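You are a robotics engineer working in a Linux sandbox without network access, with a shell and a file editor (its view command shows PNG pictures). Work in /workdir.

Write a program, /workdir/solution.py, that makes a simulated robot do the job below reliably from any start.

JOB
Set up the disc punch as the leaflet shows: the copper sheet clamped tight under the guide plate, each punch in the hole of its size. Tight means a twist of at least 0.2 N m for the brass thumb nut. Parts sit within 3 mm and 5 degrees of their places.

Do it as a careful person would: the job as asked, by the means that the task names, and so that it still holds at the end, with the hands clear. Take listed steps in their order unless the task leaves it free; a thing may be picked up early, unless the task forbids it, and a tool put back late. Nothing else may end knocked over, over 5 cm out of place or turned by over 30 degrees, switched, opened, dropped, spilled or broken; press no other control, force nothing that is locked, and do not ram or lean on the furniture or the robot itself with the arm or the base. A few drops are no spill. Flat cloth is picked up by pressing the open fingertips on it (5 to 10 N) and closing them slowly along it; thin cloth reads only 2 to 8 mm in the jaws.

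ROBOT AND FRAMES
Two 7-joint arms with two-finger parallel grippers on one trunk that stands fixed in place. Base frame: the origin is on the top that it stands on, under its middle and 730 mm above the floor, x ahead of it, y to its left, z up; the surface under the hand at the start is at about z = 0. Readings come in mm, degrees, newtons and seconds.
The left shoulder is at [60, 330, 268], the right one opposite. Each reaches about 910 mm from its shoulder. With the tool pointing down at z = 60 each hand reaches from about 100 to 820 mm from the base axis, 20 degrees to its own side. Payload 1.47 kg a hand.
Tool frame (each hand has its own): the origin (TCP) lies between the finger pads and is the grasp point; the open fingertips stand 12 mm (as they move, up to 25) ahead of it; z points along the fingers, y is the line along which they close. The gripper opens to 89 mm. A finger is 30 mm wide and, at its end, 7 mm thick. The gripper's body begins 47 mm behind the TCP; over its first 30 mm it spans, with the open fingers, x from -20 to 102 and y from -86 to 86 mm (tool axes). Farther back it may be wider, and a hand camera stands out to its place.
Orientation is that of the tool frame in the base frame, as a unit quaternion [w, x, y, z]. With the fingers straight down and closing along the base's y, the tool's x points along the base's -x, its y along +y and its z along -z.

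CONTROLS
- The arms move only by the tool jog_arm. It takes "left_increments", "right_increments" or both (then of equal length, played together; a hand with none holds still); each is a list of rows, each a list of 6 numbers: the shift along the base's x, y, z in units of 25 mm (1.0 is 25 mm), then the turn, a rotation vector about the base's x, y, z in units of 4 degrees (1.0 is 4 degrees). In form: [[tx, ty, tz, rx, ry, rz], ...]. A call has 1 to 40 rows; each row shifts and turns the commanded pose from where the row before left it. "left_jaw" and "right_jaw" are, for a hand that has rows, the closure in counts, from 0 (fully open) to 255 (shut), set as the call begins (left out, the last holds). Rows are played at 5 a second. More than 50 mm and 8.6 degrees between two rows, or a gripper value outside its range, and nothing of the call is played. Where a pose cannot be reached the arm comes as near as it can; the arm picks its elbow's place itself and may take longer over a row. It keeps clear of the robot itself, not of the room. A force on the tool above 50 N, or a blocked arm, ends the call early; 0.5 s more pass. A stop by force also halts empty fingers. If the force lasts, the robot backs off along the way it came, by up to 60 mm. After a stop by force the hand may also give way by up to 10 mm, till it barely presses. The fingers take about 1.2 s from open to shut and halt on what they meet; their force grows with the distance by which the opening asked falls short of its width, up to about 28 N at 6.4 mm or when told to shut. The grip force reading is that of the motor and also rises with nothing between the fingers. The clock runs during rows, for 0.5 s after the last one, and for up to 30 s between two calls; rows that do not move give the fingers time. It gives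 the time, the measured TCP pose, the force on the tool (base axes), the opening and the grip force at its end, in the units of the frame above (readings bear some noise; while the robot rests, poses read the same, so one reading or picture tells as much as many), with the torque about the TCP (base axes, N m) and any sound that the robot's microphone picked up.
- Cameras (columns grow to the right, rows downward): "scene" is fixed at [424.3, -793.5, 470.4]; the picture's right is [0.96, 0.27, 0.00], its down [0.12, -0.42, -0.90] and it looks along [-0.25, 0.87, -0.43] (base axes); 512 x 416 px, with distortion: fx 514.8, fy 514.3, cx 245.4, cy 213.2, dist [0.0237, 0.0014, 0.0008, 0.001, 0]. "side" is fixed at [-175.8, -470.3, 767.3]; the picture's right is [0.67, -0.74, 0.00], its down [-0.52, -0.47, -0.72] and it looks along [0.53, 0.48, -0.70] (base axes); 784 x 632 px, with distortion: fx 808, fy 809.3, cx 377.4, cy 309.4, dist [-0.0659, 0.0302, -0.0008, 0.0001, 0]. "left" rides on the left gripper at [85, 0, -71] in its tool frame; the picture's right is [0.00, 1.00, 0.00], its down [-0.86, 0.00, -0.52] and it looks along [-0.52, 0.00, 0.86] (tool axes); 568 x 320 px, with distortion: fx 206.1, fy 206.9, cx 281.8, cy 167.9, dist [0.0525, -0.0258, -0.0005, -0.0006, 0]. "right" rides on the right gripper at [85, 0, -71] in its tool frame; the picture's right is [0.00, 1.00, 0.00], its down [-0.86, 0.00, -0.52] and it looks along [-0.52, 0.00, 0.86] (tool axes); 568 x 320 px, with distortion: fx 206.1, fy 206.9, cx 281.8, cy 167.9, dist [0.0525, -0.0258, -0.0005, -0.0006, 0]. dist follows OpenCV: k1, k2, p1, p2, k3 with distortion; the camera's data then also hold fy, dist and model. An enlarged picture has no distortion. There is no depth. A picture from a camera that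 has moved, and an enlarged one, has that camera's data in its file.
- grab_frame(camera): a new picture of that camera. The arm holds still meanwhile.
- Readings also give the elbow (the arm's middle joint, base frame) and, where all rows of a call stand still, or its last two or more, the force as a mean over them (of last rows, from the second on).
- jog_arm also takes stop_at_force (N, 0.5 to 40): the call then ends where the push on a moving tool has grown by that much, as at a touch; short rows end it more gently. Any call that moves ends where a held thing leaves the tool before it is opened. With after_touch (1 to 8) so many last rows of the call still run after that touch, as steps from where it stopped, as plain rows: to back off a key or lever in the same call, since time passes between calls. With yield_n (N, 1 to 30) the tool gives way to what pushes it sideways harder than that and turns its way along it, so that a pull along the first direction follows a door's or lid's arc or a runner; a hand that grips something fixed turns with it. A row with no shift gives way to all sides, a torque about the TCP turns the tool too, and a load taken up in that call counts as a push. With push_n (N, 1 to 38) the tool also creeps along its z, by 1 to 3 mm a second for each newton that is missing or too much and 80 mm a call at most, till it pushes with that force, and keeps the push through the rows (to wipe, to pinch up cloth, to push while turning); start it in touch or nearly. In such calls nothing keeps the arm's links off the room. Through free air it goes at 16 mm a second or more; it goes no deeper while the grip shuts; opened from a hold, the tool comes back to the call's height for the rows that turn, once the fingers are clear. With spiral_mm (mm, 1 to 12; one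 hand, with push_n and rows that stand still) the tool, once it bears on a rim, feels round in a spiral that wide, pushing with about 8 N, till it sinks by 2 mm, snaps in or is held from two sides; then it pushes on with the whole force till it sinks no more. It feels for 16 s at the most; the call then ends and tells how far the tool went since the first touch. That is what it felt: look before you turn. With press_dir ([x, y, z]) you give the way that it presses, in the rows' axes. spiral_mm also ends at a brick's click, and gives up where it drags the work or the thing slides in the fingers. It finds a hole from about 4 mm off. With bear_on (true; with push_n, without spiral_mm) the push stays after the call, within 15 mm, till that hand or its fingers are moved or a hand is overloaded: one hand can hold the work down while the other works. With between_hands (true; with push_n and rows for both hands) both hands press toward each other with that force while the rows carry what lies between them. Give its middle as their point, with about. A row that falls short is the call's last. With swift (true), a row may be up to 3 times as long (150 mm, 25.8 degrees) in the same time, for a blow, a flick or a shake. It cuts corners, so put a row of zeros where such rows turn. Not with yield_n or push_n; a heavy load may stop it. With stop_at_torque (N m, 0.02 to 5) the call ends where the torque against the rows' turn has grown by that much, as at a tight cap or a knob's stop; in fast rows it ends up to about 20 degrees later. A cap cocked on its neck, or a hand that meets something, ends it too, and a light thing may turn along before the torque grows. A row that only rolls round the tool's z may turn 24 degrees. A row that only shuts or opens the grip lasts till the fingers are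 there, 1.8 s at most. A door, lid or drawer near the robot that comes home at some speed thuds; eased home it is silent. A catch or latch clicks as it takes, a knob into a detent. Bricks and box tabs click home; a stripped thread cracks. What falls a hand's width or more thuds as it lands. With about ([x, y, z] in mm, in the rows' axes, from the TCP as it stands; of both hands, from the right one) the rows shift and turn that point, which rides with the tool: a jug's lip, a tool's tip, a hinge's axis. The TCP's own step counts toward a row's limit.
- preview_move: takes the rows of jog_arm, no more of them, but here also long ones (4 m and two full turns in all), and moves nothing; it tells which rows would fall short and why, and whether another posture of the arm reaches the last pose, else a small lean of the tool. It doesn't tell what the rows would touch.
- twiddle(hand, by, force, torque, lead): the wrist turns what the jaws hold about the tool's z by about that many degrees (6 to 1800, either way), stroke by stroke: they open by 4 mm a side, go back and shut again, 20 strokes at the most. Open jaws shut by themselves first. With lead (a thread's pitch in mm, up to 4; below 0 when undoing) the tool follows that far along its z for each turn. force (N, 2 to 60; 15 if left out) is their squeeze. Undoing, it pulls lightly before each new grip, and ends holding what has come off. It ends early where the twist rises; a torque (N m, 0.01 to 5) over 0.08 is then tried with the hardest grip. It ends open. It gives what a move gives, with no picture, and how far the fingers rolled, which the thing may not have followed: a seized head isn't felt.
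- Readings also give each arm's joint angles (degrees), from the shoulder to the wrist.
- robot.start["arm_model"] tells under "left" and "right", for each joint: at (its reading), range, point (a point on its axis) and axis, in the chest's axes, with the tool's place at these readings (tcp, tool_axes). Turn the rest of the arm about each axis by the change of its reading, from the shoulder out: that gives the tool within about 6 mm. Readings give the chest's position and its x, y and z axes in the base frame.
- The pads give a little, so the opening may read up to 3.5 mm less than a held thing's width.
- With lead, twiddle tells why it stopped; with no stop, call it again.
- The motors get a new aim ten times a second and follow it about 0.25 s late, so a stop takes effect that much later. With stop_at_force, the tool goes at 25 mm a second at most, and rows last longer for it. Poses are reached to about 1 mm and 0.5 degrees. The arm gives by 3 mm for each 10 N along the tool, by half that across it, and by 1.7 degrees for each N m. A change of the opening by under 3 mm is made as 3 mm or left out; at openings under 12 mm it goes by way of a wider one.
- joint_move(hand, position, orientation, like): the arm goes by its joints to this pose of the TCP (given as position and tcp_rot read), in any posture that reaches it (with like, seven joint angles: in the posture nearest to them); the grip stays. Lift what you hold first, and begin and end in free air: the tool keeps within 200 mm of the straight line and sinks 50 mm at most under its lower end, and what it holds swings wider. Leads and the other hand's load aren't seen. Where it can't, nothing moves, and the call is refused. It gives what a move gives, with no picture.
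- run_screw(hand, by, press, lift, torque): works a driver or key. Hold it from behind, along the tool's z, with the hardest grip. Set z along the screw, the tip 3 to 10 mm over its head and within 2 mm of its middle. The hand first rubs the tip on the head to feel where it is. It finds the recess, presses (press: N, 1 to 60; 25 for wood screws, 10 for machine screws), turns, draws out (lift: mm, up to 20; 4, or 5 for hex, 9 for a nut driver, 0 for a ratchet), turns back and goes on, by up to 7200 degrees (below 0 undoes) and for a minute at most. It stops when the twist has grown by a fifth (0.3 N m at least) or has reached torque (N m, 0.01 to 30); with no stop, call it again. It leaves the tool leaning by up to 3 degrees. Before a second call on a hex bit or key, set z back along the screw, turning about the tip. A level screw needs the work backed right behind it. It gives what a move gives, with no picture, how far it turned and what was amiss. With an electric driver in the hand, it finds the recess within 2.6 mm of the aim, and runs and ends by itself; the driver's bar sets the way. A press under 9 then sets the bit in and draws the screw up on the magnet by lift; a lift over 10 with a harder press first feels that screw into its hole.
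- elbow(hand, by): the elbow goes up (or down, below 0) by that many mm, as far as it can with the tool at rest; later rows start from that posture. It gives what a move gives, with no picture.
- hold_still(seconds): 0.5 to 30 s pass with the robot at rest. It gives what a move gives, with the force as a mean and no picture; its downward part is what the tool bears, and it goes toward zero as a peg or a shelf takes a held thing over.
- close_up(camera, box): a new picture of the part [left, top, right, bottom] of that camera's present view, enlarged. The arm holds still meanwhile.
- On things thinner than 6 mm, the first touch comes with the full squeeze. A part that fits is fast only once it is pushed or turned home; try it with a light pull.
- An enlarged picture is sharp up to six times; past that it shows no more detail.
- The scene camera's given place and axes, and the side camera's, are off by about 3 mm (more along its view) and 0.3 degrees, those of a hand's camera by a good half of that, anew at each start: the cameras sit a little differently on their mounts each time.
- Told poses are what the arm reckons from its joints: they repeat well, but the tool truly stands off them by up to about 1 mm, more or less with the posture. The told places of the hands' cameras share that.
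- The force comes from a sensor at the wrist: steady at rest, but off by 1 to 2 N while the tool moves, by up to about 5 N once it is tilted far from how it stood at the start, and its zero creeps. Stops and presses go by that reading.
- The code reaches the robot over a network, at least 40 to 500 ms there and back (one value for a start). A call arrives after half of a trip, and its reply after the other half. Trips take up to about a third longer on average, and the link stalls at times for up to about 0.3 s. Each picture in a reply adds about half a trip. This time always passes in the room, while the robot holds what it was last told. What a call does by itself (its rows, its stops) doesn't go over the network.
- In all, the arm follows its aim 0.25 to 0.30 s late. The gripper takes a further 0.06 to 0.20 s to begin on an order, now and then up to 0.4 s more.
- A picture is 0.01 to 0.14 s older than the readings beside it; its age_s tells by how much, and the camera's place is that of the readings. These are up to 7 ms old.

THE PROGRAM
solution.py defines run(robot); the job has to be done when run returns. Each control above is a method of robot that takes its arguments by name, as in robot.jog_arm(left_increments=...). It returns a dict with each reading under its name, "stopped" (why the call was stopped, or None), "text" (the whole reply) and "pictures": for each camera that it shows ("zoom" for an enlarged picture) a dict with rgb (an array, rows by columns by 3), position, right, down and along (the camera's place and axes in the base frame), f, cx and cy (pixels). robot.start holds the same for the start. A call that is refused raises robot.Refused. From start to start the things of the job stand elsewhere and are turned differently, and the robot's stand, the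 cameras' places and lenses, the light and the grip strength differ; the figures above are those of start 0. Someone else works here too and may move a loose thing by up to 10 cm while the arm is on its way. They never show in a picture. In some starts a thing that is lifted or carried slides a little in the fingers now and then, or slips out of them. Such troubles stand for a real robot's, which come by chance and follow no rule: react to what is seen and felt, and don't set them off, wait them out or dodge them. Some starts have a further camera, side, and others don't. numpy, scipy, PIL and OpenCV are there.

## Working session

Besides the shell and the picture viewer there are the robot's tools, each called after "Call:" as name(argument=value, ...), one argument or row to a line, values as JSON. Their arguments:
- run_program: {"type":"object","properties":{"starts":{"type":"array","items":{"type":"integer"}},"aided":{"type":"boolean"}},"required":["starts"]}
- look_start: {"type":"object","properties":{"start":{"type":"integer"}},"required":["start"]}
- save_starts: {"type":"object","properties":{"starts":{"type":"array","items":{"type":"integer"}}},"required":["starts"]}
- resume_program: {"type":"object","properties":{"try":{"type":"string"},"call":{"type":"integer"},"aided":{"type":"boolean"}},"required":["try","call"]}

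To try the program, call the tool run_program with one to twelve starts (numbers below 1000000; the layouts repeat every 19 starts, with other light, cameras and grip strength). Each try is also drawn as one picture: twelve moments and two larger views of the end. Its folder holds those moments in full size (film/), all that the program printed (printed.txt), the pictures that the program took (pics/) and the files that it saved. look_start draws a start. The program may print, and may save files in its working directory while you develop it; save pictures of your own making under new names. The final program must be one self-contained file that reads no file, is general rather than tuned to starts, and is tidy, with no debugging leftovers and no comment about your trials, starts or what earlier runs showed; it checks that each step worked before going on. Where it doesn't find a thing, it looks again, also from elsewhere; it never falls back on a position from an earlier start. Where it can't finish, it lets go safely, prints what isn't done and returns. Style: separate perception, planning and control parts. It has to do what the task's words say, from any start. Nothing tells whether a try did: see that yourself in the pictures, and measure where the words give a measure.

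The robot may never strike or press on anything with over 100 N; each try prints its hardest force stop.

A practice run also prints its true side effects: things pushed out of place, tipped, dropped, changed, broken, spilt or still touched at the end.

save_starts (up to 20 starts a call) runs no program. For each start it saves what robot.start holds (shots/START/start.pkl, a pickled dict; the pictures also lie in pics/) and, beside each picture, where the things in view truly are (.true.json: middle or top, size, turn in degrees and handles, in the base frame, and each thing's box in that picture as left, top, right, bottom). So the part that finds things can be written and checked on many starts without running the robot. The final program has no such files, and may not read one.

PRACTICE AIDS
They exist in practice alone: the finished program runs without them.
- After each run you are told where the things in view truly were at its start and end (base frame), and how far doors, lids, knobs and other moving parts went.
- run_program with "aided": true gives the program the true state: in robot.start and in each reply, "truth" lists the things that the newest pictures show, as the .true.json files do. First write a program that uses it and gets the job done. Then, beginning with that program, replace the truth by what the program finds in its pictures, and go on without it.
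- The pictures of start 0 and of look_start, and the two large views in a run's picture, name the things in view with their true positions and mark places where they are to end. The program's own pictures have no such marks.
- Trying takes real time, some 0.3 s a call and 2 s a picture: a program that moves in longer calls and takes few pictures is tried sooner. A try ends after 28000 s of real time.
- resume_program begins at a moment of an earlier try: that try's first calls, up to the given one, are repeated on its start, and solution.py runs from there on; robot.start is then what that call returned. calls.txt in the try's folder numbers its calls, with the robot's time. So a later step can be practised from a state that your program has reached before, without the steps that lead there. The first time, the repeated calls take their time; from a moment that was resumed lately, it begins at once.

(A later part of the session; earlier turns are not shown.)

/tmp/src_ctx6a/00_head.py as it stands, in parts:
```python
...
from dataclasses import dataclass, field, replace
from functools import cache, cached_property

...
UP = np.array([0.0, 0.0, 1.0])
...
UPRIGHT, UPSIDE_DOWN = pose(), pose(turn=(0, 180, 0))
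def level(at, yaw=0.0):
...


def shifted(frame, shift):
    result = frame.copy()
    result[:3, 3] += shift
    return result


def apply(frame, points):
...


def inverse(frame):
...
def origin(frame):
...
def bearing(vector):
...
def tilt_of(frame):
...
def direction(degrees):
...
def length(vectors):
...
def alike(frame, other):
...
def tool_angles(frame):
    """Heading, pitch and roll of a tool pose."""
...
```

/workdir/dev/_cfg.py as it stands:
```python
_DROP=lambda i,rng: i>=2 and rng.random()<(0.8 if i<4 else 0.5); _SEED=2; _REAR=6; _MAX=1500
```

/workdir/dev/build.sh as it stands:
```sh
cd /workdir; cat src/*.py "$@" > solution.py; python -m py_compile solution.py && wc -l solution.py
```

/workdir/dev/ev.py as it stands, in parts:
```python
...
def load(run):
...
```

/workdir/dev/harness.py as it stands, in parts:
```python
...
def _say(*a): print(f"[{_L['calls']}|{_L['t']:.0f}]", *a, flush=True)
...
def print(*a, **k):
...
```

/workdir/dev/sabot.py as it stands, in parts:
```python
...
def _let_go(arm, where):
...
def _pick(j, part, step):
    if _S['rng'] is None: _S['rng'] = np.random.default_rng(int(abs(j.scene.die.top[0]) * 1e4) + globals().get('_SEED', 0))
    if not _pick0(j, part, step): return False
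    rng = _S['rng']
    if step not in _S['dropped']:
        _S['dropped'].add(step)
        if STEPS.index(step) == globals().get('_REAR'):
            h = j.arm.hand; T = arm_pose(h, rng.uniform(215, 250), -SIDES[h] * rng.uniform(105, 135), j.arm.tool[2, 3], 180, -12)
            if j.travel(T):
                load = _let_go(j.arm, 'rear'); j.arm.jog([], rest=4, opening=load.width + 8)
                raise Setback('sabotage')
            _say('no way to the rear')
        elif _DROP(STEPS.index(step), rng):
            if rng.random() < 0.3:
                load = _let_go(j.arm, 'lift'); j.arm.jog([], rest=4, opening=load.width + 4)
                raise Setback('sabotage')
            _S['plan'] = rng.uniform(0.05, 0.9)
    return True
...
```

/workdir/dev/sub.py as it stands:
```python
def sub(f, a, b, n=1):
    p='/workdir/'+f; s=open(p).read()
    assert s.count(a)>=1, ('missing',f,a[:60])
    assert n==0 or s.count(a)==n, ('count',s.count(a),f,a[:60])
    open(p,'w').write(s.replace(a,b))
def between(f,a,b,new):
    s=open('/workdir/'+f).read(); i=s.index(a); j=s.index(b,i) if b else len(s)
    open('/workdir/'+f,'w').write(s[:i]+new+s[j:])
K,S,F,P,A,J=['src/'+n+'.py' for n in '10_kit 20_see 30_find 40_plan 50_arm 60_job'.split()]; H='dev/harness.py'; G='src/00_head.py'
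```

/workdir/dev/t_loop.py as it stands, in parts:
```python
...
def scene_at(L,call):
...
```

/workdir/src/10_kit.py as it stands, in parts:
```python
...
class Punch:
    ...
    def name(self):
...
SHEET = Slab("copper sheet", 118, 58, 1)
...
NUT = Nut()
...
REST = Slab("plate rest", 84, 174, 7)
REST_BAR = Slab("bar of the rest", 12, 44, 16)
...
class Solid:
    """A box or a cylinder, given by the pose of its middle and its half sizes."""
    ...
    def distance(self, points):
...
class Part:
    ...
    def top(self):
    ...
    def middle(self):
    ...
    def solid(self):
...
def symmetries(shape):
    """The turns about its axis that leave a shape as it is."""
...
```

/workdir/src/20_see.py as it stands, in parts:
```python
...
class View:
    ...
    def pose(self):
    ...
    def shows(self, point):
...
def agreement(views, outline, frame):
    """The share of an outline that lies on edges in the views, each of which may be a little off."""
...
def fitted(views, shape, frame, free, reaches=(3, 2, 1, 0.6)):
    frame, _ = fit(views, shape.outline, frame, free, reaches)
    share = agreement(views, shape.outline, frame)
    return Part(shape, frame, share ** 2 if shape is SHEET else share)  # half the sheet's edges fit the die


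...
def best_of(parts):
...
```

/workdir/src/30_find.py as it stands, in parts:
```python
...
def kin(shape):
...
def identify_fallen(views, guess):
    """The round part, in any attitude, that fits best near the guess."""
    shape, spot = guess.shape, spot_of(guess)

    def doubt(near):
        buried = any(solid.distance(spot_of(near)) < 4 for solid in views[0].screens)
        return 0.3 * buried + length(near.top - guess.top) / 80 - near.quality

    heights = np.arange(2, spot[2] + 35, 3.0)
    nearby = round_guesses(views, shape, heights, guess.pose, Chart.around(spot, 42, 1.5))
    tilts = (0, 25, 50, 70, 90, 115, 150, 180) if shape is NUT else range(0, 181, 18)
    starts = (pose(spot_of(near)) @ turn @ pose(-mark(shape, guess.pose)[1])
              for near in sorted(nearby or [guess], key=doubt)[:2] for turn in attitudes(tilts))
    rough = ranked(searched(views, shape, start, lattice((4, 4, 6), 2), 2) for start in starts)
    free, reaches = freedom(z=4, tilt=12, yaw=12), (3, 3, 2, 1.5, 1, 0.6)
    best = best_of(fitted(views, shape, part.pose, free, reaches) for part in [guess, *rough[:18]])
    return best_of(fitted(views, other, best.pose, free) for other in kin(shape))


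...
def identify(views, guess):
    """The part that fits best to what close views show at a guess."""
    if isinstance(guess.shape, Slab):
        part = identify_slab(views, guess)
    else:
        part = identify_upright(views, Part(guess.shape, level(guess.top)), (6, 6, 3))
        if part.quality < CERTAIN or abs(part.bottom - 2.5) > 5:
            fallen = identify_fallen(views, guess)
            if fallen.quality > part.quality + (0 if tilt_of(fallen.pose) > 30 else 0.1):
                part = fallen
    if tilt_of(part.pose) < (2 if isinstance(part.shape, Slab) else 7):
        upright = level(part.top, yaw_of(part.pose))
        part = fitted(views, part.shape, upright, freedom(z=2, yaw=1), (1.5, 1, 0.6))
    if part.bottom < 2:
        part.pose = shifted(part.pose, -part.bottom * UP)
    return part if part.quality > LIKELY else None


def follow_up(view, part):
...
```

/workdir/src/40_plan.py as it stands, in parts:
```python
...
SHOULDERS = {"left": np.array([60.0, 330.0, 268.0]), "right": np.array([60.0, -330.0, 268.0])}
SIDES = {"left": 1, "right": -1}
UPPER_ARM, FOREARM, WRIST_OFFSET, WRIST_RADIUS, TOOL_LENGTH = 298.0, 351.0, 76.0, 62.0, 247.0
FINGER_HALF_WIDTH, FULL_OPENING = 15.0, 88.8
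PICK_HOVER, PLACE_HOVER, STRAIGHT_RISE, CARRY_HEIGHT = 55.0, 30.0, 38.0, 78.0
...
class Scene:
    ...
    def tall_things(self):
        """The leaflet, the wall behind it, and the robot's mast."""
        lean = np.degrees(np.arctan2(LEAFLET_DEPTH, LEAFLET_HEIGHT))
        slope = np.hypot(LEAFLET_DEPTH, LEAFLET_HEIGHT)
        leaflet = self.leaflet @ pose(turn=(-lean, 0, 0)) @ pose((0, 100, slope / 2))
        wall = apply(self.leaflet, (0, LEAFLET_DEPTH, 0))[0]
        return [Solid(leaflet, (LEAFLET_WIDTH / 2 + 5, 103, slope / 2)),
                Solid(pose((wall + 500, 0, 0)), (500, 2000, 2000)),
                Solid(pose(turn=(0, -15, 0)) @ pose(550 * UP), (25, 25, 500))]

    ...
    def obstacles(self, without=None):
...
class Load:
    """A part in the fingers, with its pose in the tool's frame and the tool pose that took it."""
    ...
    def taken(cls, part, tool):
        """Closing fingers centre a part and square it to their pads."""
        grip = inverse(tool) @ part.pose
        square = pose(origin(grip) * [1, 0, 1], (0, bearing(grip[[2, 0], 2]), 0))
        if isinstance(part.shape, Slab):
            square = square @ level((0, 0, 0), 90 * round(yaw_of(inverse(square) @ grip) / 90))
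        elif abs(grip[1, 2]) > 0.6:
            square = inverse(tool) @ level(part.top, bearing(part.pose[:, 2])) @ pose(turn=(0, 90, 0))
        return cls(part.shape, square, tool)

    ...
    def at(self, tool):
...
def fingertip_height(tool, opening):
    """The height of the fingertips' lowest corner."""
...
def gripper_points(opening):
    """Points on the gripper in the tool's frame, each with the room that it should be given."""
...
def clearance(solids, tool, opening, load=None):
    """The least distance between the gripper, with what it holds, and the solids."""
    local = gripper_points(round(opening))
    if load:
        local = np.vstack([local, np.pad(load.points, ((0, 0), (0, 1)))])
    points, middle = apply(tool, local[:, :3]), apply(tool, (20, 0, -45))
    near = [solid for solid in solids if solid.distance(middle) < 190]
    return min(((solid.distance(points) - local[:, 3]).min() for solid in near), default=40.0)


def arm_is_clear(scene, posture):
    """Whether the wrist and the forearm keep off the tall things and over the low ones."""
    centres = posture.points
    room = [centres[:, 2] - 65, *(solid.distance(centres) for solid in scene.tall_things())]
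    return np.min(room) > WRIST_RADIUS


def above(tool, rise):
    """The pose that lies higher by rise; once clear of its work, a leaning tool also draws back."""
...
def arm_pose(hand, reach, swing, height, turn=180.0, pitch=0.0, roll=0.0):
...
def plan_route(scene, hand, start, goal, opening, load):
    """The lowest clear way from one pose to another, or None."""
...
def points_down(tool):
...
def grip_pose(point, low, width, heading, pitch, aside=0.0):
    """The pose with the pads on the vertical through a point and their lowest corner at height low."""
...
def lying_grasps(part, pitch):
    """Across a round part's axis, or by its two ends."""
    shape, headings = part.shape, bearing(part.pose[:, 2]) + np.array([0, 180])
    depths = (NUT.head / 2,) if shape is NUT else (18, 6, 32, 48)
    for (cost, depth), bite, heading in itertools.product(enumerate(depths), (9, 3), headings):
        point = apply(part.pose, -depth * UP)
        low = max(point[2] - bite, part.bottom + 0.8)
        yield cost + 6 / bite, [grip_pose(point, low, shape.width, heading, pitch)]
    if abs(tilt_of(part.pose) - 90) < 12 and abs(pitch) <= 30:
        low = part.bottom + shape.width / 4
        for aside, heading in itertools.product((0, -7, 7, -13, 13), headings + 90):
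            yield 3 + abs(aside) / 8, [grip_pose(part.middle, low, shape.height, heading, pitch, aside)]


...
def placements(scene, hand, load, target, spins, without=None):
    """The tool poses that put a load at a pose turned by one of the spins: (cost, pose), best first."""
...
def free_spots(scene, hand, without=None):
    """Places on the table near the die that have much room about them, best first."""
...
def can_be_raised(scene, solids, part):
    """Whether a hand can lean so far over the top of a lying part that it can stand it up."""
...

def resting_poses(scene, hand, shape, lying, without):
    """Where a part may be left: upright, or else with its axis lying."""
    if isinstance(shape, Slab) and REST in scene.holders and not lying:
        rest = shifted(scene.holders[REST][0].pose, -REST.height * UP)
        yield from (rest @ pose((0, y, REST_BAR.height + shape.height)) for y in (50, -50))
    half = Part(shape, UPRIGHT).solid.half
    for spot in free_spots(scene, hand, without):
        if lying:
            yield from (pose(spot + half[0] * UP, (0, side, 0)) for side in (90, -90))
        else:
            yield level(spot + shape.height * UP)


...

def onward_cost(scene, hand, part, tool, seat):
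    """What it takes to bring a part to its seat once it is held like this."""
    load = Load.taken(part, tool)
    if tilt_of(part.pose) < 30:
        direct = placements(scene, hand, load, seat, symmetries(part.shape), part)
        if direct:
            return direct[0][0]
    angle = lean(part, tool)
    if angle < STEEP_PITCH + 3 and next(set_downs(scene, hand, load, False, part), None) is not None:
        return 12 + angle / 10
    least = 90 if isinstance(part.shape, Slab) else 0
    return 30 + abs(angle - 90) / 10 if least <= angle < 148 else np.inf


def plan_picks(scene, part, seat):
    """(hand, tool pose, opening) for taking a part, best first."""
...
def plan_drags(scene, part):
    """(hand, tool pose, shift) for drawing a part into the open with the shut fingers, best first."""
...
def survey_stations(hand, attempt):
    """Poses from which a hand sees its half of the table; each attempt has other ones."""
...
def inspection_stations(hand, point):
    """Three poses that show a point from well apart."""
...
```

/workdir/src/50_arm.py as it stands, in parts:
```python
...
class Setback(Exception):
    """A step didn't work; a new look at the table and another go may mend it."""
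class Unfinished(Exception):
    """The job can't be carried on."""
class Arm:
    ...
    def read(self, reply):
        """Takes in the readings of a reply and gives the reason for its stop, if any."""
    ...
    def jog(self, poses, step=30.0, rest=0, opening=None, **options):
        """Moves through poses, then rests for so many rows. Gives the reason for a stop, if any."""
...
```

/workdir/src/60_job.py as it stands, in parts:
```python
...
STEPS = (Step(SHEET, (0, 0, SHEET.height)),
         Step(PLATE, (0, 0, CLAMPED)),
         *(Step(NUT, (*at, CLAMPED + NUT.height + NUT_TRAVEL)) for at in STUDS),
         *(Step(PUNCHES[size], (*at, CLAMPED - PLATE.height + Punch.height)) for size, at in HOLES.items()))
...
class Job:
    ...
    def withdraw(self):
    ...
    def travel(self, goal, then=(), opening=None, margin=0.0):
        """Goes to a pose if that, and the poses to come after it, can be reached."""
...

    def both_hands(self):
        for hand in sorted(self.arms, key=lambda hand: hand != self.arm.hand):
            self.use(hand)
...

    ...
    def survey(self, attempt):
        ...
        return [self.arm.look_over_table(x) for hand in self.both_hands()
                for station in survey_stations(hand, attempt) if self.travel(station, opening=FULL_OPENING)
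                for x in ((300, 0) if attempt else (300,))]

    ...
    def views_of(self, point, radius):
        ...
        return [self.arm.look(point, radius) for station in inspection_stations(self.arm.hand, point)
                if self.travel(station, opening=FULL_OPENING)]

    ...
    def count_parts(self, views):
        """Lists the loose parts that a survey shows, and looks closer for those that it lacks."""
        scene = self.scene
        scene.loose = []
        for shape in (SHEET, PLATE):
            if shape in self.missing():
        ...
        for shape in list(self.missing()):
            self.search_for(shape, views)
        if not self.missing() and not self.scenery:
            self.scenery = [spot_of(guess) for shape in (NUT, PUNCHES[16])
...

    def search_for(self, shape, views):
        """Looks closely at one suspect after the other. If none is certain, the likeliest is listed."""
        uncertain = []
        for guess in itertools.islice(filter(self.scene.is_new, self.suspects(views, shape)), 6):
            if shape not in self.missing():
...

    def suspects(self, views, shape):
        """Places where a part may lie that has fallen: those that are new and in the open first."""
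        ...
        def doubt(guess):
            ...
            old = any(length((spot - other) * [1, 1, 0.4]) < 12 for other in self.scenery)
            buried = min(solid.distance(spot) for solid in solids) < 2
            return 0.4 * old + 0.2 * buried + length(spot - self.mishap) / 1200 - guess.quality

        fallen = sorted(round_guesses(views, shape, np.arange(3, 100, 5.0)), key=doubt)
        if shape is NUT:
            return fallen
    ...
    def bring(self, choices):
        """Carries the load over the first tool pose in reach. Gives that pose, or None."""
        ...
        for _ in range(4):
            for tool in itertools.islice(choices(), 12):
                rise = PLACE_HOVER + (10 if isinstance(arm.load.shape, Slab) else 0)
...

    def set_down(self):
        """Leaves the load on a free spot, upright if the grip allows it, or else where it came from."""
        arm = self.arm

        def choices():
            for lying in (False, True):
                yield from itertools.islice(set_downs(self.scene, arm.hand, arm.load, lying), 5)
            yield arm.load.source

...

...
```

```bash
cd /workdir && cat > /tmp/e2.py <<'E'
exec(open('/workdir/dev/sub.py').read())
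sub(S,'''    share = agreement(views, shape.outline, frame)
    return Part(shape, frame, share ** 2 if shape is SHEET else share)  # half the sheet's edges fit the die
''','''    share = agreement(views, shape.outline, frame) ** (2 if shape is SHEET else 1)  # half of it fits the die
    under_table = max(0, -Part(shape, frame).bottom - 2.5)
    return Part(shape, frame, share - under_table / 30)
''')
sub(F,'''    return best_of(fitted(views, other, best.pose, free) for other in kin(shape))
''','''    resized = best_of(fitted(views, other, best.pose, free) for other in kin(shape))
    return resized if resized.quality > best.quality + 0.05 * (resized.shape != shape) else best
''')
sub(F,'''    if part.bottom < 2:
        part.pose = shifted(part.pose, -part.bottom * UP)
''','''    if part.bottom < 2:
        if abs(tilt_of(part.pose) - 90) < 3 and not isinstance(part.shape, Slab):
            part.pose = lying(part.top, bearing(part.pose[:, 2]))
        part.pose = shifted(part.pose, -part.bottom * UP)
''')
sub(G,'''def shifted(frame, shift):''','''def lying(at, heading):
    """The pose whose z axis is level and points along the heading."""
    return level(at, heading) @ pose(turn=(0, 90, 0))


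def shifted(frame, shift):''')
sub(P,'''square = inverse(tool) @ level(part.top, bearing(part.pose[:, 2])) @ pose(turn=(0, 90, 0))''',
'''square = inverse(tool) @ lying(part.top, bearing(part.pose[:, 2]))''')
sub(P,'''    if abs(tilt_of(part.pose) - 90) < 12 and abs(pitch) <= 30:
        low''','''    if shape is NUT and abs(pitch) > 30:  # with the fingertips short of its foot, so that it can be stood up
        tool = grip_pose(part.top, part.bottom + 0.8, shape.width, headings[int(pitch < 0)], pitch)
        past_foot = -shape.height - fingertip_height(inverse(part.pose) @ tool, shape.width)
        yield 1, [shifted(tool, (past_foot + 0.5) * direction(headings[0]))]
    if abs(tilt_of(part.pose) - 90) < 12 and abs(pitch) <= 30:
        low''')
between(P,'def resting_poses(','def onward_cost(','''def resting_poses(scene, hand, shape, upright, without):
    """Where a part may be let go: upright, or else with its axis lying."""
    if isinstance(shape, Slab) and REST in scene.holders and upright:
        rest = shifted(scene.holders[REST][0].pose, -REST.height * UP)
        yield from (rest @ pose((0, y, REST_BAR.height + shape.height)) for y in (50, -50))
    half = Part(shape, UPRIGHT).solid.half
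    for spot in free_spots(scene, hand, without):
        if upright:
            yield level(spot + (shape.height + 0.9) * UP)
        else:
            yield from (pose(spot + (half[0] + 2.5) * UP, (0, side, 0)) for side in (90, -90))


def set_downs(scene, hand, load, upright, without=None):
    """Tool poses that leave a load in a free place."""
    solids = scene.obstacles(without)
    for target in resting_poses(scene, hand, load.shape, upright, without):
        spins = range(0, 360, 15 if Part(load.shape, target).bottom < REST.height else 180)
        tools = (tool for _, tool in placements(scene, hand, load, target, spins, without)
                 if clearance(solids, shifted(tool, 4 * UP), load.width + 18, load) > 3
                 and (upright or can_be_raised(scene, solids, load.at(tool))))
        yield from itertools.islice(tools, 3)


''')
sub(P,'next(set_downs(scene, hand, load, False, part), None)','next(set_downs(scene, hand, load, True, part), None)')
sub(J,'''            for lying in (False, True):
                yield from itertools.islice(set_downs(self.scene, arm.hand, arm.load, lying), 5)
''','''            for upright in (True, False):
                tools = set_downs(self.scene, arm.hand, arm.load, upright)
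                yield from itertools.islice((tool for tool in tools if not alike(tool, arm.load.source)), 5)
''')
# mast
sub(P,'''                Solid(pose((wall + 500, 0, 0)), (500, 2000, 2000)),
                Solid(pose(turn=(0, -15, 0)) @ pose(550 * UP), (25, 25, 500))]''','''                Solid(pose((wall + 500, 0, 0)), (500, 2000, 2000)), MAST]''')
sub(P,'''SIDES = {"left": 1, "right": -1}
''','''SIDES = {"left": 1, "right": -1}
MAST = Solid(pose(turn=(0, -15, 0)) @ pose(550 * UP), (25, 25, 500))
''')
sub(J,'''            buried = min(solid.distance(spot) for solid in solids) < 2
            return 0.4 * old + 0.2 * buried + length(spot - self.mishap) / 1200 - guess.quality
''','''            buried = min(solid.distance(spot) for solid in solids) < 2
            behind_mast = np.mean([MAST.distance(np.linspace(spot, origin(view.pose))).min() < 0
                                   for view in views if view.shows(spot)] or 1)
            return 0.4 * (old + behind_mast) + 0.2 * buried + length(spot - self.mishap) / 1200 - guess.quality
''')
sub(J,'''        scene = self.scene
        scene.loose = []
''','''        scene = self.scene
        last_seen, scene.loose = scene.loose, []
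''')
sub(J,'''            self.search_for(shape, views)
''','''            self.search_for(shape, [part for part in last_seen if part.shape == shape]
                            + self.suspects(views, shape))
''')
sub(J,'''    def search_for(self, shape, views):''','''    def search_for(self, shape, suspects):''')
sub(J,'''filter(self.scene.is_new, self.suspects(views, shape)), 6)''','''filter(self.scene.is_new, suspects), 6)''')
sub(J,'''    def both_hands(self):''','''    def go_to_station(self, station):
        """Goes to a lookout; from down at the table, by way of the parking pose if need be."""
        if self.travel(station, opening=FULL_OPENING):
            return True
        if self.arm.tool[2, 3] > station[2, 3] - 60:
            return False
        self.withdraw()
        return self.travel(station, opening=FULL_OPENING)

    def both_hands(self):''')
sub(J,'''survey_stations(hand, attempt) if self.travel(station, opening=FULL_OPENING)''','''survey_stations(hand, attempt) if self.go_to_station(station)''')
sub(J,'''                if self.travel(station, opening=FULL_OPENING)]''','''                if self.go_to_station(station)]''')
E
python /tmp/e2.py && cat dev/t_rear.py | head -40; grep -n "set_downs\|resting_poses" dev/*.py | head
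```

```text
exec(open('dev/t_common.py').read())
die=Part(DIE,level((318,-48,26),-90)); sc=Scene(die,level((435,-48,0),-90))
sc.fitted=[Part(PLATE,die.pose@pose((0,0,12)))]
seat=die.pose@pose((-3,11.5,61))
for x,y in ((-67,-66),(-100,-150),(-20,-120),(30,-190),(70,-40),(-60,150),(100,-240)):
  out=[]
  for yaw in range(10,360,60):
    part=Part(PUNCHES[22], level((x,y,11),yaw)@pose(turn=(0,90,0))@pose(30*UP)); sc.loose=[part]
    r='-'
    for h,T,o in itertools.islice(plan_picks(sc,part,seat),20):
        st=lookout(h,250,y,290)
        if plan_route(sc,h,st,above(T,55),o,None): r=f"{h[0]}{tool_angles(T)[1]:.0f}{'e' if o>60 else ''}"; break
        r='noroute'
    out.append(r if r!='-' else f'drag{len(plan_drags(sc,part))}')
  print(x,y,out)
dev/t_x.py:8:    ts=list(itertools.islice(set_downs(sc,'right',ld,True),5))
dev/t_x.py:11:    for target in resting_poses(sc,'right',ld.shape,True,None):
```

```bash
cd /workdir && cat > /tmp/e3.py <<'E'
exec(open('/workdir/dev/sub.py').read())
sub(J,'''                tools = set_downs(self.scene, arm.hand, arm.load, upright)
                yield from itertools.islice((tool for tool in tools if not alike(tool, arm.load.source)), 5)
''','''                yield from itertools.islice(set_downs(self.scene, arm.hand, arm.load, upright), 5)
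''')
sub(P,'''(upright or can_be_raised(scene, solids, load.at(tool))))''','''(upright or not alike(tool, load.source) and can_be_raised(scene, solids, load.at(tool))))''')
E
python /tmp/e3.py; cat > dev/t_chain.py <<'E'
"""t_chain.py seed n : simulates regrasp chains of fallen parts"""
__name__='x'
exec(open('/workdir/dev/t_loop.py').read())
exec(open('/workdir/src/60_job.py').read().split('def field_of_view')[0])
rng=np.random.default_rng(int(sys.argv[1]))
Ls=[pickle.load(open(f'/workdir/runs/044_start{n}/log.pkl','rb')) for n in (4,10,14,16)]
def chain(sc,part,seat):
    log=[]
    for it in range(7):
        for h,t,o in itertools.islice(plan_picks(sc,part,seat),60):
            if plan_route(sc,h,inspection_stations(h,part.top)[2],above(t,55),o,None): break
        else:
            d=plan_drags(sc,part)
            if not d: return False,log+['nopick']
            part.pose=shifted(part.pose,d[0][2]); log.append('drag'); continue
        sc.loose.remove(part); ld=Load.taken(part,t); st=above(t,30)
        log.append(f"{h[0]}{tool_angles(t)[1]:.0f}{'e' if ld.by_its_ends else ''}")
        ok=lambda tool: plan_route(sc,h,st,shifted(tool,30*UP),ld.width,ld)
        if any(ok(tool) for _,tool in placements(sc,h,ld,seat,symmetries(part.shape))[:12]): return True,log
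        def choices():
            for up in (True,False): yield from itertools.islice(set_downs(sc,h,ld,up),5)
        tool=next(filter(ok,choices()),None)
        if tool is None: tool=t; log.append('src')
        part=ld.at(tool); part.pose=shifted(part.pose,-part.bottom*UP); sc.loose.append(part); log.append(f">{tilt_of(part.pose):.0f}")
    return False,log
for k in range(int(sys.argv[2])):
    L=Ls[rng.integers(4)]; cs=[c for c,d in L['snaps'].items() if len(d['done'])>=2]
    nut=rng.random()<0.45
    c=rng.choice([c for c in cs if (len(L['snaps'][c]['done'])<4)==nut]); sc=scene_at(L,c); step=STEPS[len(L['snaps'][c]['done'])]
    sc.loose.remove(min((p for p in sc.loose if p.shape==step.shape),key=lambda p:-tilt_of(p.pose)))
    while 1:
        at=np.array([rng.uniform(60,560),rng.uniform(-400,200),0]); flip=rng.random()<(0.5 if nut else 0.1)
        part=Part(step.shape,shifted(UPSIDE_DOWN,at) if flip else lying(at,rng.uniform(0,360))); part.pose=shifted(part.pose,-part.bottom*UP)
        pts=Load(part.shape,part.pose,None).points
        if min(s.distance(pts).min() for s in sc.obstacles())>1: break
    sc.loose.append(part); t0=time.time(); d=f"{part.shape.name[:5]} {part.middle.round()} t{tilt_of(part.pose):.0f} b{bearing(part.pose[:,2]):.0f} die{sc.die.top[:2].round()}"
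    r,log=chain(sc,part,sc.die.pose@pose(step.place))
    print('ok  ' if r else 'FAIL',d,' '.join(log),f"{time.time()-t0:.0f}s",flush=True)
E
(python dev/t_chain.py 1 22 > /tmp/c1.txt 2>&1 &) ; timeout 560 python dev/t_chain.py 2 22; cat /tmp/c1.txt
```

```text
FAIL thumb [ 154. -367.    9.] t180 b0 die[418. -99.] r-35 src >180 r-35 src >180 r-35 src >180 r-35 src >180 r-35 src >180 r-35 src >180 r-35 src >180 14s
ok   14 mm [ 162. -154.    7.] t90 b152 die[319. -49.] r-35 >0 l-0 9s
ok   14 mm [328. 107.   7.] t90 b115 die[319. -49.] l45 5s
ok   10 mm [244. -67.   5.] t90 b-50 die[418. -99.] r-35 6s
ok   16 mm [377. 126.   8.] t90 b-111 die[319. -49.] r-0 >90 l-35 9s
FAIL 22 mm [ 168. -340.   30.] t180 b0 die[418. -49.] r-35 src >180 r-35 src >180 r-35 src >180 r-35 src >180 r-35 src >180 r-35 src >180 r-35 src >180 29s
ok   19 mm [346.  31.  10.] t90 b71 die[418. -49.] l55 >0 l-0 4s
ok   thumb [296. -25.  13.] t90 b-23 die[418. -99.] r-0e >90 r-35 8s
ok   14 mm [ 364. -126.    7.] t90 b82 die[418. -99.] l15e >90 l-35 10s
ok   14 mm [  75. -193.    7.] t90 b-78 die[319. -49.] r-25 >90 l-35 7s
FAIL thumb [65. 96.  9.] t180 b0 die[319. -49.] l-35 src >180 l-35 src >180 l-35 src >180 l-35 src >180 l-35 src >180 l-35 src >180 l-35 src >180 45s
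FAIL 25 mm [ 283. -209.   30.] t180 b0 die[418. -99.] r-35 src >180 r-35 src >180 r-35 src >180 r-35 src >180 r-35 src >180 r-35 src >180 r-35 src >180 86s
FAIL thumb [ 322. -396.    9.] t180 b0 die[418. -49.] r-35 src >180 r-35 src >180 r-35 src >180 r-35 src >180 r-35 src >180 r-35 src >180 r-35 src >180 28s
FAIL thumb [211. -32.   9.] t180 b0 die[418. -99.] r-35 src >180 r-35 src >180 r-35 src >180 r-35 src >180 r-35 src >180 r-35 src >180 r-35 src >180 49s
ok   16 mm [216. -37.   8.] t90 b161 die[418. -49.] l0 >90 r-35 11s
ok   16 mm [304.  80.   8.] t90 b-9 die[418. -49.] l-35 4s
ok   14 mm [ 89. 159.   7.] t90 b-103 die[418. -49.] l-25e >90 r45 6s
FAIL 25 mm [ 205. -337.   30.] t180 b0 die[418. -49.] r-35 src >180 r-35 src >180 r-35 src >180 r-35 src >180 r-35 src >180 r-35 src >180 r-35 src >180 29s
ok   10 mm [ 150. -218.    5.] t90 b-65 die[319. -49.] r-25e >90 l-35 8s
ok   25 mm [ 108. -158.   13.] t90 b-14 die[418. -49.] r-35 >0 r0 2s
ok   14 mm [191. -34.   7.] t90 b55 die[418. -99.] r-35 7s
FAIL 16 mm [ 417. -258.   30.] t180 b0 die[319. -49.] r-35 src >180 r-35 src >180 r-35 src >180 r-35 src >180 r-35 src >180 r-35 src >180 r-35 src >180 80s
ok   16 mm [ 444. -160.    8.] t90 b10 die[418. -49.] r0e >90 r-35 15s
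ok   14 mm [254.  64.   7.] t90 b163 die[418. -99.] l-35 10s
ok   thumb [ 163. -251.   13.] t90 b101 die[418. -99.] r-35 1s
ok   16 mm [118. 162.   8.] t90 b42 die[418. -49.] l45 3s
FAIL 14 mm [367. 150.  30.] t180 b0 die[418. -49.] l-35 src >180 l-35 src >180 l-35 src >180 l-35 src >180 l-35 src >180 l-35 src >180 l-35 src >180 111s
ok   22 mm [116.   1.  11.] t90 b-147 die[418. -49.] r0 >90 l-35 5s
ok   22 mm [ 297. -118.   11.] t90 b53 die[418. -99.] r0 >90 l-35 9s
ok   16 mm [ 79. 134.   8.] t90 b-44 die[418. -49.] l-35 4s
FAIL thumb [ 542. -310.    9.] t180 b0 die[418. -49.] r-35 src >180 r-35 src >180 r-35 src >180 r-35 src >180 r-35 src >180 r-35 src >180 r-35 src >180 28s
ok   thumb [ 347. -381.   13.] t90 b-29 die[418. -49.] r-0e >90 r-35 7s
ok   12 mm [ 235. -237.    6.] t90 b64 die[418. -99.] r-35 4s
FAIL thumb [ 191. -147.    9.] t180 b0 die[418. -49.] r-35 src >180 r-35 src >180 r-35 src >180 r-35 src >180 r-35 src >180 r-35 src >180 r-35 src >180 38s
ok   thumb [ 331. -291.   13.] t90 b88 die[418. -49.] r0e >90 r-35 7s
ok   thumb [ 256. -150.   13.] t90 b164 die[319. -49.] l0 >90 l-35 6s
ok   16 mm [212. -24.   8.] t90 b-81 die[319. -49.] r-35 5s
ok   12 mm [388. 151.   6.] t90 b-180 die[319. -49.] l45 8s
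ok   25 mm [ 160. -291.   13.] t90 b-77 die[418. -49.] drag r-35 1s
ok   22 mm [211. 138.  11.] t90 b-96 die[418. -99.] l-35 2s
FAIL thumb [176. 105.   9.] t180 b0 die[418. -49.] l-35 src >180 l-35 src >180 l-35 src >180 l-35 src >180 l-35 src >180 l-35 src >180 l-35 src >180 55s
ok   10 mm [262. -35.   5.] t90 b137 die[418. -99.] r-35 9s
FAIL thumb [ 513. -390.    9.] t180 b0 die[418. -49.] r-35 src >180 r-35 src >180 r-35 src >180 r-35 src >180 r-35 src >180 r-35 src >180 r-35 src >180 33s
FAIL thumb [241.  56.   9.] t180 b0 die[418. -49.] l-35 src >180 l-35 src >180 l-35 src >180 l-35 src >180 l-35 src >180 l-35 src >180 l-35 src >180 65s
```

```bash
cd /workdir && cat > /tmp/e4.py <<'E'
exec(open('/workdir/dev/sub.py').read())
sub(P,'''def arm_is_clear(scene, posture):''','''def clears_table(tool, opening):
    local = gripper_points(round(opening))
    return (apply(tool, local[:, :3])[:, 2] >= local[:, 3]).all()


def arm_is_clear(scene, posture):''')
sub(P,'''    local = gripper_points(round(opening))
    points = apply(tool, local[:, :3])
    room = clearance(solids, tool, opening)
    if room < 0.5 or (points[:, 2] < local[:, 3]).any():
        return np.inf
    from_pedestal''','''    room = clearance(solids, tool, opening) if clears_table(tool, opening) else 0
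    if room < 0.5:
        return np.inf
    points = apply(tool, gripper_points(round(opening))[:, :3])
    from_pedestal''')
sub(P,'''    half = Part(shape, UPRIGHT).solid.half
    for spot in free_spots(scene, hand, without):
        if upright:
            yield level(spot + (shape.height + 0.9) * UP)
        else:
            yield from (pose(spot + (half[0] + 2.5) * UP, (0, side, 0)) for side in (90, -90))
''','''    for spot in free_spots(scene, hand, without):
        yield from [level(spot + (shape.height + 0.9) * UP)] if upright else on_its_sides(shape, spot)
''')
sub(P,'''def resting_poses(''','''def on_its_sides(shape, spot):
    return [pose(spot + (Part(shape, UPRIGHT).solid.half[0] + 3) * UP, (0, side, 0)) for side in (90, -90)]


def resting_poses(''')
sub(P,'''    least = 90 if isinstance(part.shape, Slab) else 0
    return 30 + abs(angle - 90) / 10 if least <= angle < 148 else np.inf
''','''    if isinstance(part.shape, Slab) and angle < 90:
        return np.inf
    laid = (target @ inverse(load.grip) for target in on_its_sides(part.shape, np.zeros(3)))
    can_lie = any(points_down(tool) and clears_table(tool, load.width) for tool in laid)
    return 30 + abs(angle - 90) / 10 if can_lie else np.inf
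''')
E
python /tmp/e4.py; sed -i 's/flip=rng.random()<(0.5 if nut else 0.1)/flip=rng.random()<(0.7 if nut else 0.3)/' dev/t_chain.py
(python dev/t_chain.py 3 20 > /tmp/c1.txt 2>&1 &) ; timeout 560 python dev/t_chain.py 4 20 | grep -E "FAIL|t180|drag"; grep -E "FAIL|t180|drag" /tmp/c1.txt
```

```text
FAIL thumb [ 398. -114.    9.] t180 b0 die[319. -49.] r55 src >180 r55 src >180 r55 src >180 r55 src >180 r55 src >180 r55 src >180 r55 src >180 57s
ok   thumb [228. -20.   9.] t180 b0 die[418. -99.] r-35 >90 r-35 9s
ok   thumb [ 173. -357.    9.] t180 b0 die[418. -49.] r-35 >90 r-35 3s
ok   thumb [221.  53.   9.] t180 b0 die[418. -99.] l-35 >90 l-35 7s
ok   22 mm [ 151. -229.   30.] t180 b0 die[418. -49.] r-35 >90 r-35 5s
ok   10 mm [250.  71.  30.] t180 b0 die[418. -49.] l-35 >90 r45 16s
ok   thumb [ 220. -177.    9.] t180 b0 die[418. -49.] r-35 >90 r-35 7s
ok   22 mm [ 70. 179.  30.] t180 b0 die[418. -49.] l-35 >90 l-35 6s
ok   thumb [ 277. -113.    9.] t180 b0 die[418. -99.] r-35 >90 l-35 12s
ok   thumb [256. -90.   9.] t180 b0 die[418. -49.] r-35 >90 r-35 10s
FAIL 19 mm [ 413. -175.   30.] t180 b0 die[319. -49.] r-35 src >180 r-35 src >180 r-35 src >180 r-35 src >180 r-35 src >180 r-35 src >180 r-35 src >180 93s
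ok   19 mm [164. -22.  30.] t180 b0 die[418. -49.] r-35 >90 r-35 >0 l-0 9s
ok   25 mm [454.  74.  30.] t180 b0 die[418. -49.] l-35 >90 l-35 19s
```

```bash
cd /workdir && python - <<'E'
s=open('dev/t_chain.py').read()
s=s.replace("if tool is None: tool=t; log.append('src')","""if tool is None:
            sol=sc.obstacles(); pl=[x for tg in resting_poses(sc,h,ld.shape,False,None) for _,x in placements(sc,h,ld,tg,range(0,360,15))]
            return False,log+[f"src {T(t)} spots{np.array(free_spots(sc,h))[:,:2].round().tolist()} pl{len(pl)} cl{sum(clearance(sol, shifted(x, 4 * UP), ld.width + 18, ld) > 3 for x in pl)} raise{sum(can_be_raised(sc,sol,ld.at(x)) for x in pl)} ch{len(list(choices()))}"]""")
open('dev/t_chain.py','w').write(s)
E
(python dev/t_chain.py 3 40 > /tmp/c1.txt 2>&1 &) ; timeout 560 python dev/t_chain.py 4 40 | grep -E "FAIL|drag"; sleep 20; grep -E "FAIL|drag" /tmp/c1.txt; wc -l /tmp/c1.txt
```

```text
FAIL thumb [ 398. -114.    9.] t180 b0 die[319. -49.] r55 src [ 394. -130.   36.] h-102 p55 spots[[199.0, -29.0], [139.0, 111.0], [159.0, -69.0], [419.0, -289.0], [239.0, 11.0]] pl10 cl7 raise0 ch0 13s
FAIL thumb [ 509. -378.    9.] t180 b0 die[319. -49.] r-35 src [ 511. -390.   32.] h99 p-35 spots[[199.0, -29.0], [139.0, 111.0], [159.0, -69.0], [359.0, 111.0], [419.0, -289.0]] pl6 cl6 raise0 ch0 7s
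FAIL 14 mm [146. 151.  30.] t180 b0 die[319. -49.] l-35 src [149. 133.  57.] h101 p-35 spots[[159.0, -29.0], [159.0, 31.0], [139.0, -89.0], [139.0, -149.0], [159.0, -209.0]] pl12 cl11 raise0 ch0 10s
FAIL 19 mm [ 413. -175.   30.] t180 b0 die[319. -49.] r-35 src [ 407. -193.   57.] h69 p-35 spots[[159.0, -69.0], [199.0, -29.0], [199.0, -109.0], [139.0, -9.0], [139.0, 111.0]] pl7 cl7 raise0 ch0 19s
FAIL thumb [ 70. -83.   9.] t180 b0 die[319. -49.] r55 src [ 58. -94.  29.] h-137 p55 spots[[199.0, FAIL thumb [ 234. -191.    9.] t180 b0 die[319. -49.] r-35 src >180 r-35 src >180 r-35 src >180 FAIL thumb [ 234. -191.    9.] t180 b0 die[319. -49.] r-35 src [ 247. -189.   32.] h-171 p-35 spots[[199.0, -29.0], [139.0FAIL thumb [144. -92.   9.] t180 b0 die[418. -49.] r-35 src >180 r-35 src >180 r-35 src >180 r-35 src >180 r-35 src >180 r-35 src >180 r-35 src >180 81s
FAIL thumb [230.  61.   9.] t180 b0 die[319. -49.] l-35 src [230.  74.  32.] h-88 p-35 spots[[199.0, -29.0], [139.0, -209.0], [359.0, 111.0], [379.0, 191.0], [159.0, -69.0]] pl16 cl15 raise1 ch0 14s
FAIL thumb [118. 136.   9.] t180 b0 die[319. -49.] l-35 src [105. 136.  32.] h2 p-35 spots[[199.0, -29.0], [139.0, -209.0], [359.0, 111.0], [379.0, 191.0], [159.0, -69.0]] pl16 cl15 raise1 ch0 8s
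ok   thumb [ 523. -331.   13.] t90 b16 die[418. -99.] drag r-25e >90 l-35 5s
FAIL thumb [ 183. -267.    9.] t180 b0 die[418. -49.] r-35 src [ 177. -256.   39.] h-63 p-35 spots[[418.0, -229.0], [178.0, -89.0], [298.0, 31.0], [298.0, -49.0], [258.0, -89.0]] pl5 cl4 raise0 ch0 4s
40 /tmp/c1.txt
```

```bash
cd /workdir && pgrep -af t_chain; grep -n "can_be_raised\|set_downs" src/*.py && sed -n '/^def can_be_raised/,/^def plan_picks/p' src/40_plan.py
```

```text
src/40_plan.py:372:def can_be_raised(scene, solids, part):
src/40_plan.py:391:def set_downs(scene, hand, load, upright, without=None):
src/40_plan.py:398:                 and (upright or not alike(tool, load.source) and can_be_raised(scene, solids, load.at(tool))))
src/40_plan.py:410:    if angle < STEEP_PITCH + 3 and next(set_downs(scene, hand, load, True, part), None) is not None:
src/60_job.py:330:                yield from itertools.islice(set_downs(self.scene, arm.hand, arm.load, upright), 5)
def can_be_raised(scene, solids, part):
    """Whether a hand can lean so far over the top of a lying part that it can stand it up."""
    return any(lean(part, tool) < STEEP_PITCH + 3 and awkwardness(scene, solids, hand, tool, FULL_OPENING) < 3
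               for _, (tool,) in itertools.islice(grasps(part, STEEP_PITCH), 2) for hand in SHOULDERS)


def on_its_sides(shape, spot):
    return [pose(spot + (Part(shape, UPRIGHT).solid.half[0] + 3) * UP, (0, side, 0)) for side in (90, -90)]


def resting_poses(scene, hand, shape, upright, without):
    """Where a part may be let go: upright, or else with its axis lying."""
    if isinstance(shape, Slab) and REST in scene.holders and upright:
        rest = shifted(scene.holders[REST][0].pose, -REST.height * UP)
        yield from (rest @ pose((0, y, REST_BAR.height + shape.height)) for y in (50, -50))
    for spot in free_spots(scene, hand, without):
        yield from [level(spot + (shape.height + 0.9) * UP)] if upright else on_its_sides(shape, spot)


def set_downs(scene, hand, load, upright, without=None):
    """Tool poses that leave a load in a free place."""
    solids = scene.obstacles(without)
    for target in resting_poses(scene, hand, load.shape, upright, without):
        spins = range(0, 360, 15 if Part(load.shape, target).bottom < REST.height else 180)
        tools = (tool for _, tool in placements(scene, hand, load, target, spins, without)
                 if clearance(solids, shifted(tool, 4 * UP), load.width + 18, load) > 3
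                 and (upright or not alike(tool, load.source) and can_be_raised(scene, solids, load.at(tool))))
        yield from itertools.islice(tools, 3)


def onward_cost(scene, hand, part, tool, seat):
    """What it takes to bring a part to its seat once it is held like this."""
    load = Load.taken(part, tool)
    if tilt_of(part.pose) < 30:
        direct = placements(scene, hand, load, seat, symmetries(part.shape), part)
        if direct:
            return direct[0][0]
    angle = lean(part, tool)
    if angle < STEEP_PITCH + 3 and next(set_downs(scene, hand, load, True, part), None) is not None:
        return 12 + angle / 10
    if isinstance(part.shape, Slab) and angle < 90:
        return np.inf
    laid = (target @ inverse(load.grip) for target in on_its_sides(part.shape, np.zeros(3)))
    can_lie = any(points_down(tool) and clears_table(tool, load.width) for tool in laid)
    return 30 + abs(angle - 90) / 10 if can_lie else np.inf


def plan_picks(scene, part, seat):
```

```bash
cd /workdir && cat > /tmp/e5.py <<'E'
exec(open('/workdir/dev/sub.py').read())
between(P,'def set_downs(','def onward_cost(','''def set_downs(scene, hand, load, upright, without=None, suits=lambda part: True):
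    """Tool poses that leave a load in a free place."""
    solids = scene.obstacles(without)
    for target in resting_poses(scene, hand, load.shape, upright, without):
        spins = range(0, 360, 15 if Part(load.shape, target).bottom < REST.height else 180)
        tools = (tool for _, tool in placements(scene, hand, load, target, spins, without)
                 if clearance(solids, shifted(tool, 4 * UP), load.width + 18, load) > 3
                 and (upright or not alike(tool, load.source)) and suits(load.at(tool)))
        yield from itertools.islice(tools, 3)


def plan_set_downs(scene, hand, load):
    """Tool poses that leave a load upright, else lying well for a new grip, else lying, else as it was."""
    handy = partial(can_be_raised, scene, scene.obstacles())
    for tools in (set_downs(scene, hand, load, True), set_downs(scene, hand, load, False, suits=handy),
                  set_downs(scene, hand, load, False), [load.source]):
        yield from itertools.islice(tools, 4)


''')
sub(G,'import cache, cached_property','import cache, cached_property, partial')
between(J,'    def set_down(self):','        if tool is None:\n            raise Unfinished(f"there is no room','''    def set_down(self):
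        arm = self.arm
        tool = self.bring(lambda: plan_set_downs(self.scene, arm.hand, arm.load))
''')
sub(J,'itertools.islice(choices(), 12)','itertools.islice(choices(), 13)')
s=open('/workdir/dev/t_chain.py').read()
s=s.replace("for up in (True,False): yield from itertools.islice(set_downs(sc,h,ld,up),5)","yield from (x for x in plan_set_downs(sc,h,ld) if x is not ld.source)")
open('/workdir/dev/t_chain.py','w').write(s)
E
python /tmp/e5.py
timeout 560 python dev/t_chain.py 3 40 > /tmp/c3.txt 2>&1 &
timeout 560 python dev/t_chain.py 4 40 > /tmp/c4.txt 2>&1; wait; wc -l /tmp/c3.txt /tmp/c4.txt; grep -hvE "^ok" /tmp/c3.txt /tmp/c4.txt | cut -c1-250
```

```text
  40 /tmp/c3.txt
  40 /tmp/c4.txt
  80 total
```

```bash
cd /workdir && python - <<'E'
s=open('dev/sabot.py').read()
a=s.index("            h = j.arm.hand; T = arm_pose"); b=s.index("            _say('no way to the rear')")
s=s[:a]+'''            h = j.arm.hand
            for k in range(30):
                T = arm_pose(h, rng.uniform(190, 260), -SIDES[h] * rng.uniform(108 - k / 2, 140 - k), j.arm.tool[2, 3] + 20, 180, rng.choice([0, -12, -25]))
                if j.travel(T):
                    load = _let_go(j.arm, 'rear'); j.arm.jog([], rest=4, opening=load.width + 8)
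                    raise Setback('sabotage')
'''+s[b:]
open('dev/sabot.py','w').write(s)
E
echo '_DROP=lambda i,rng: i>=2 and rng.random()<(0.8 if i<4 else 0.4); _SEED=2; _REAR=6; _MAX=1600' > dev/_cfg.py
sh dev/build.sh && python dev/lint.py; sh dev/build.sh dev/harness.py dev/_cfg.py dev/sabot.py
```

```text
1981 solution.py
undefined self in top
1982 lines; 1 over 110; longest 111
2136 solution.py
```

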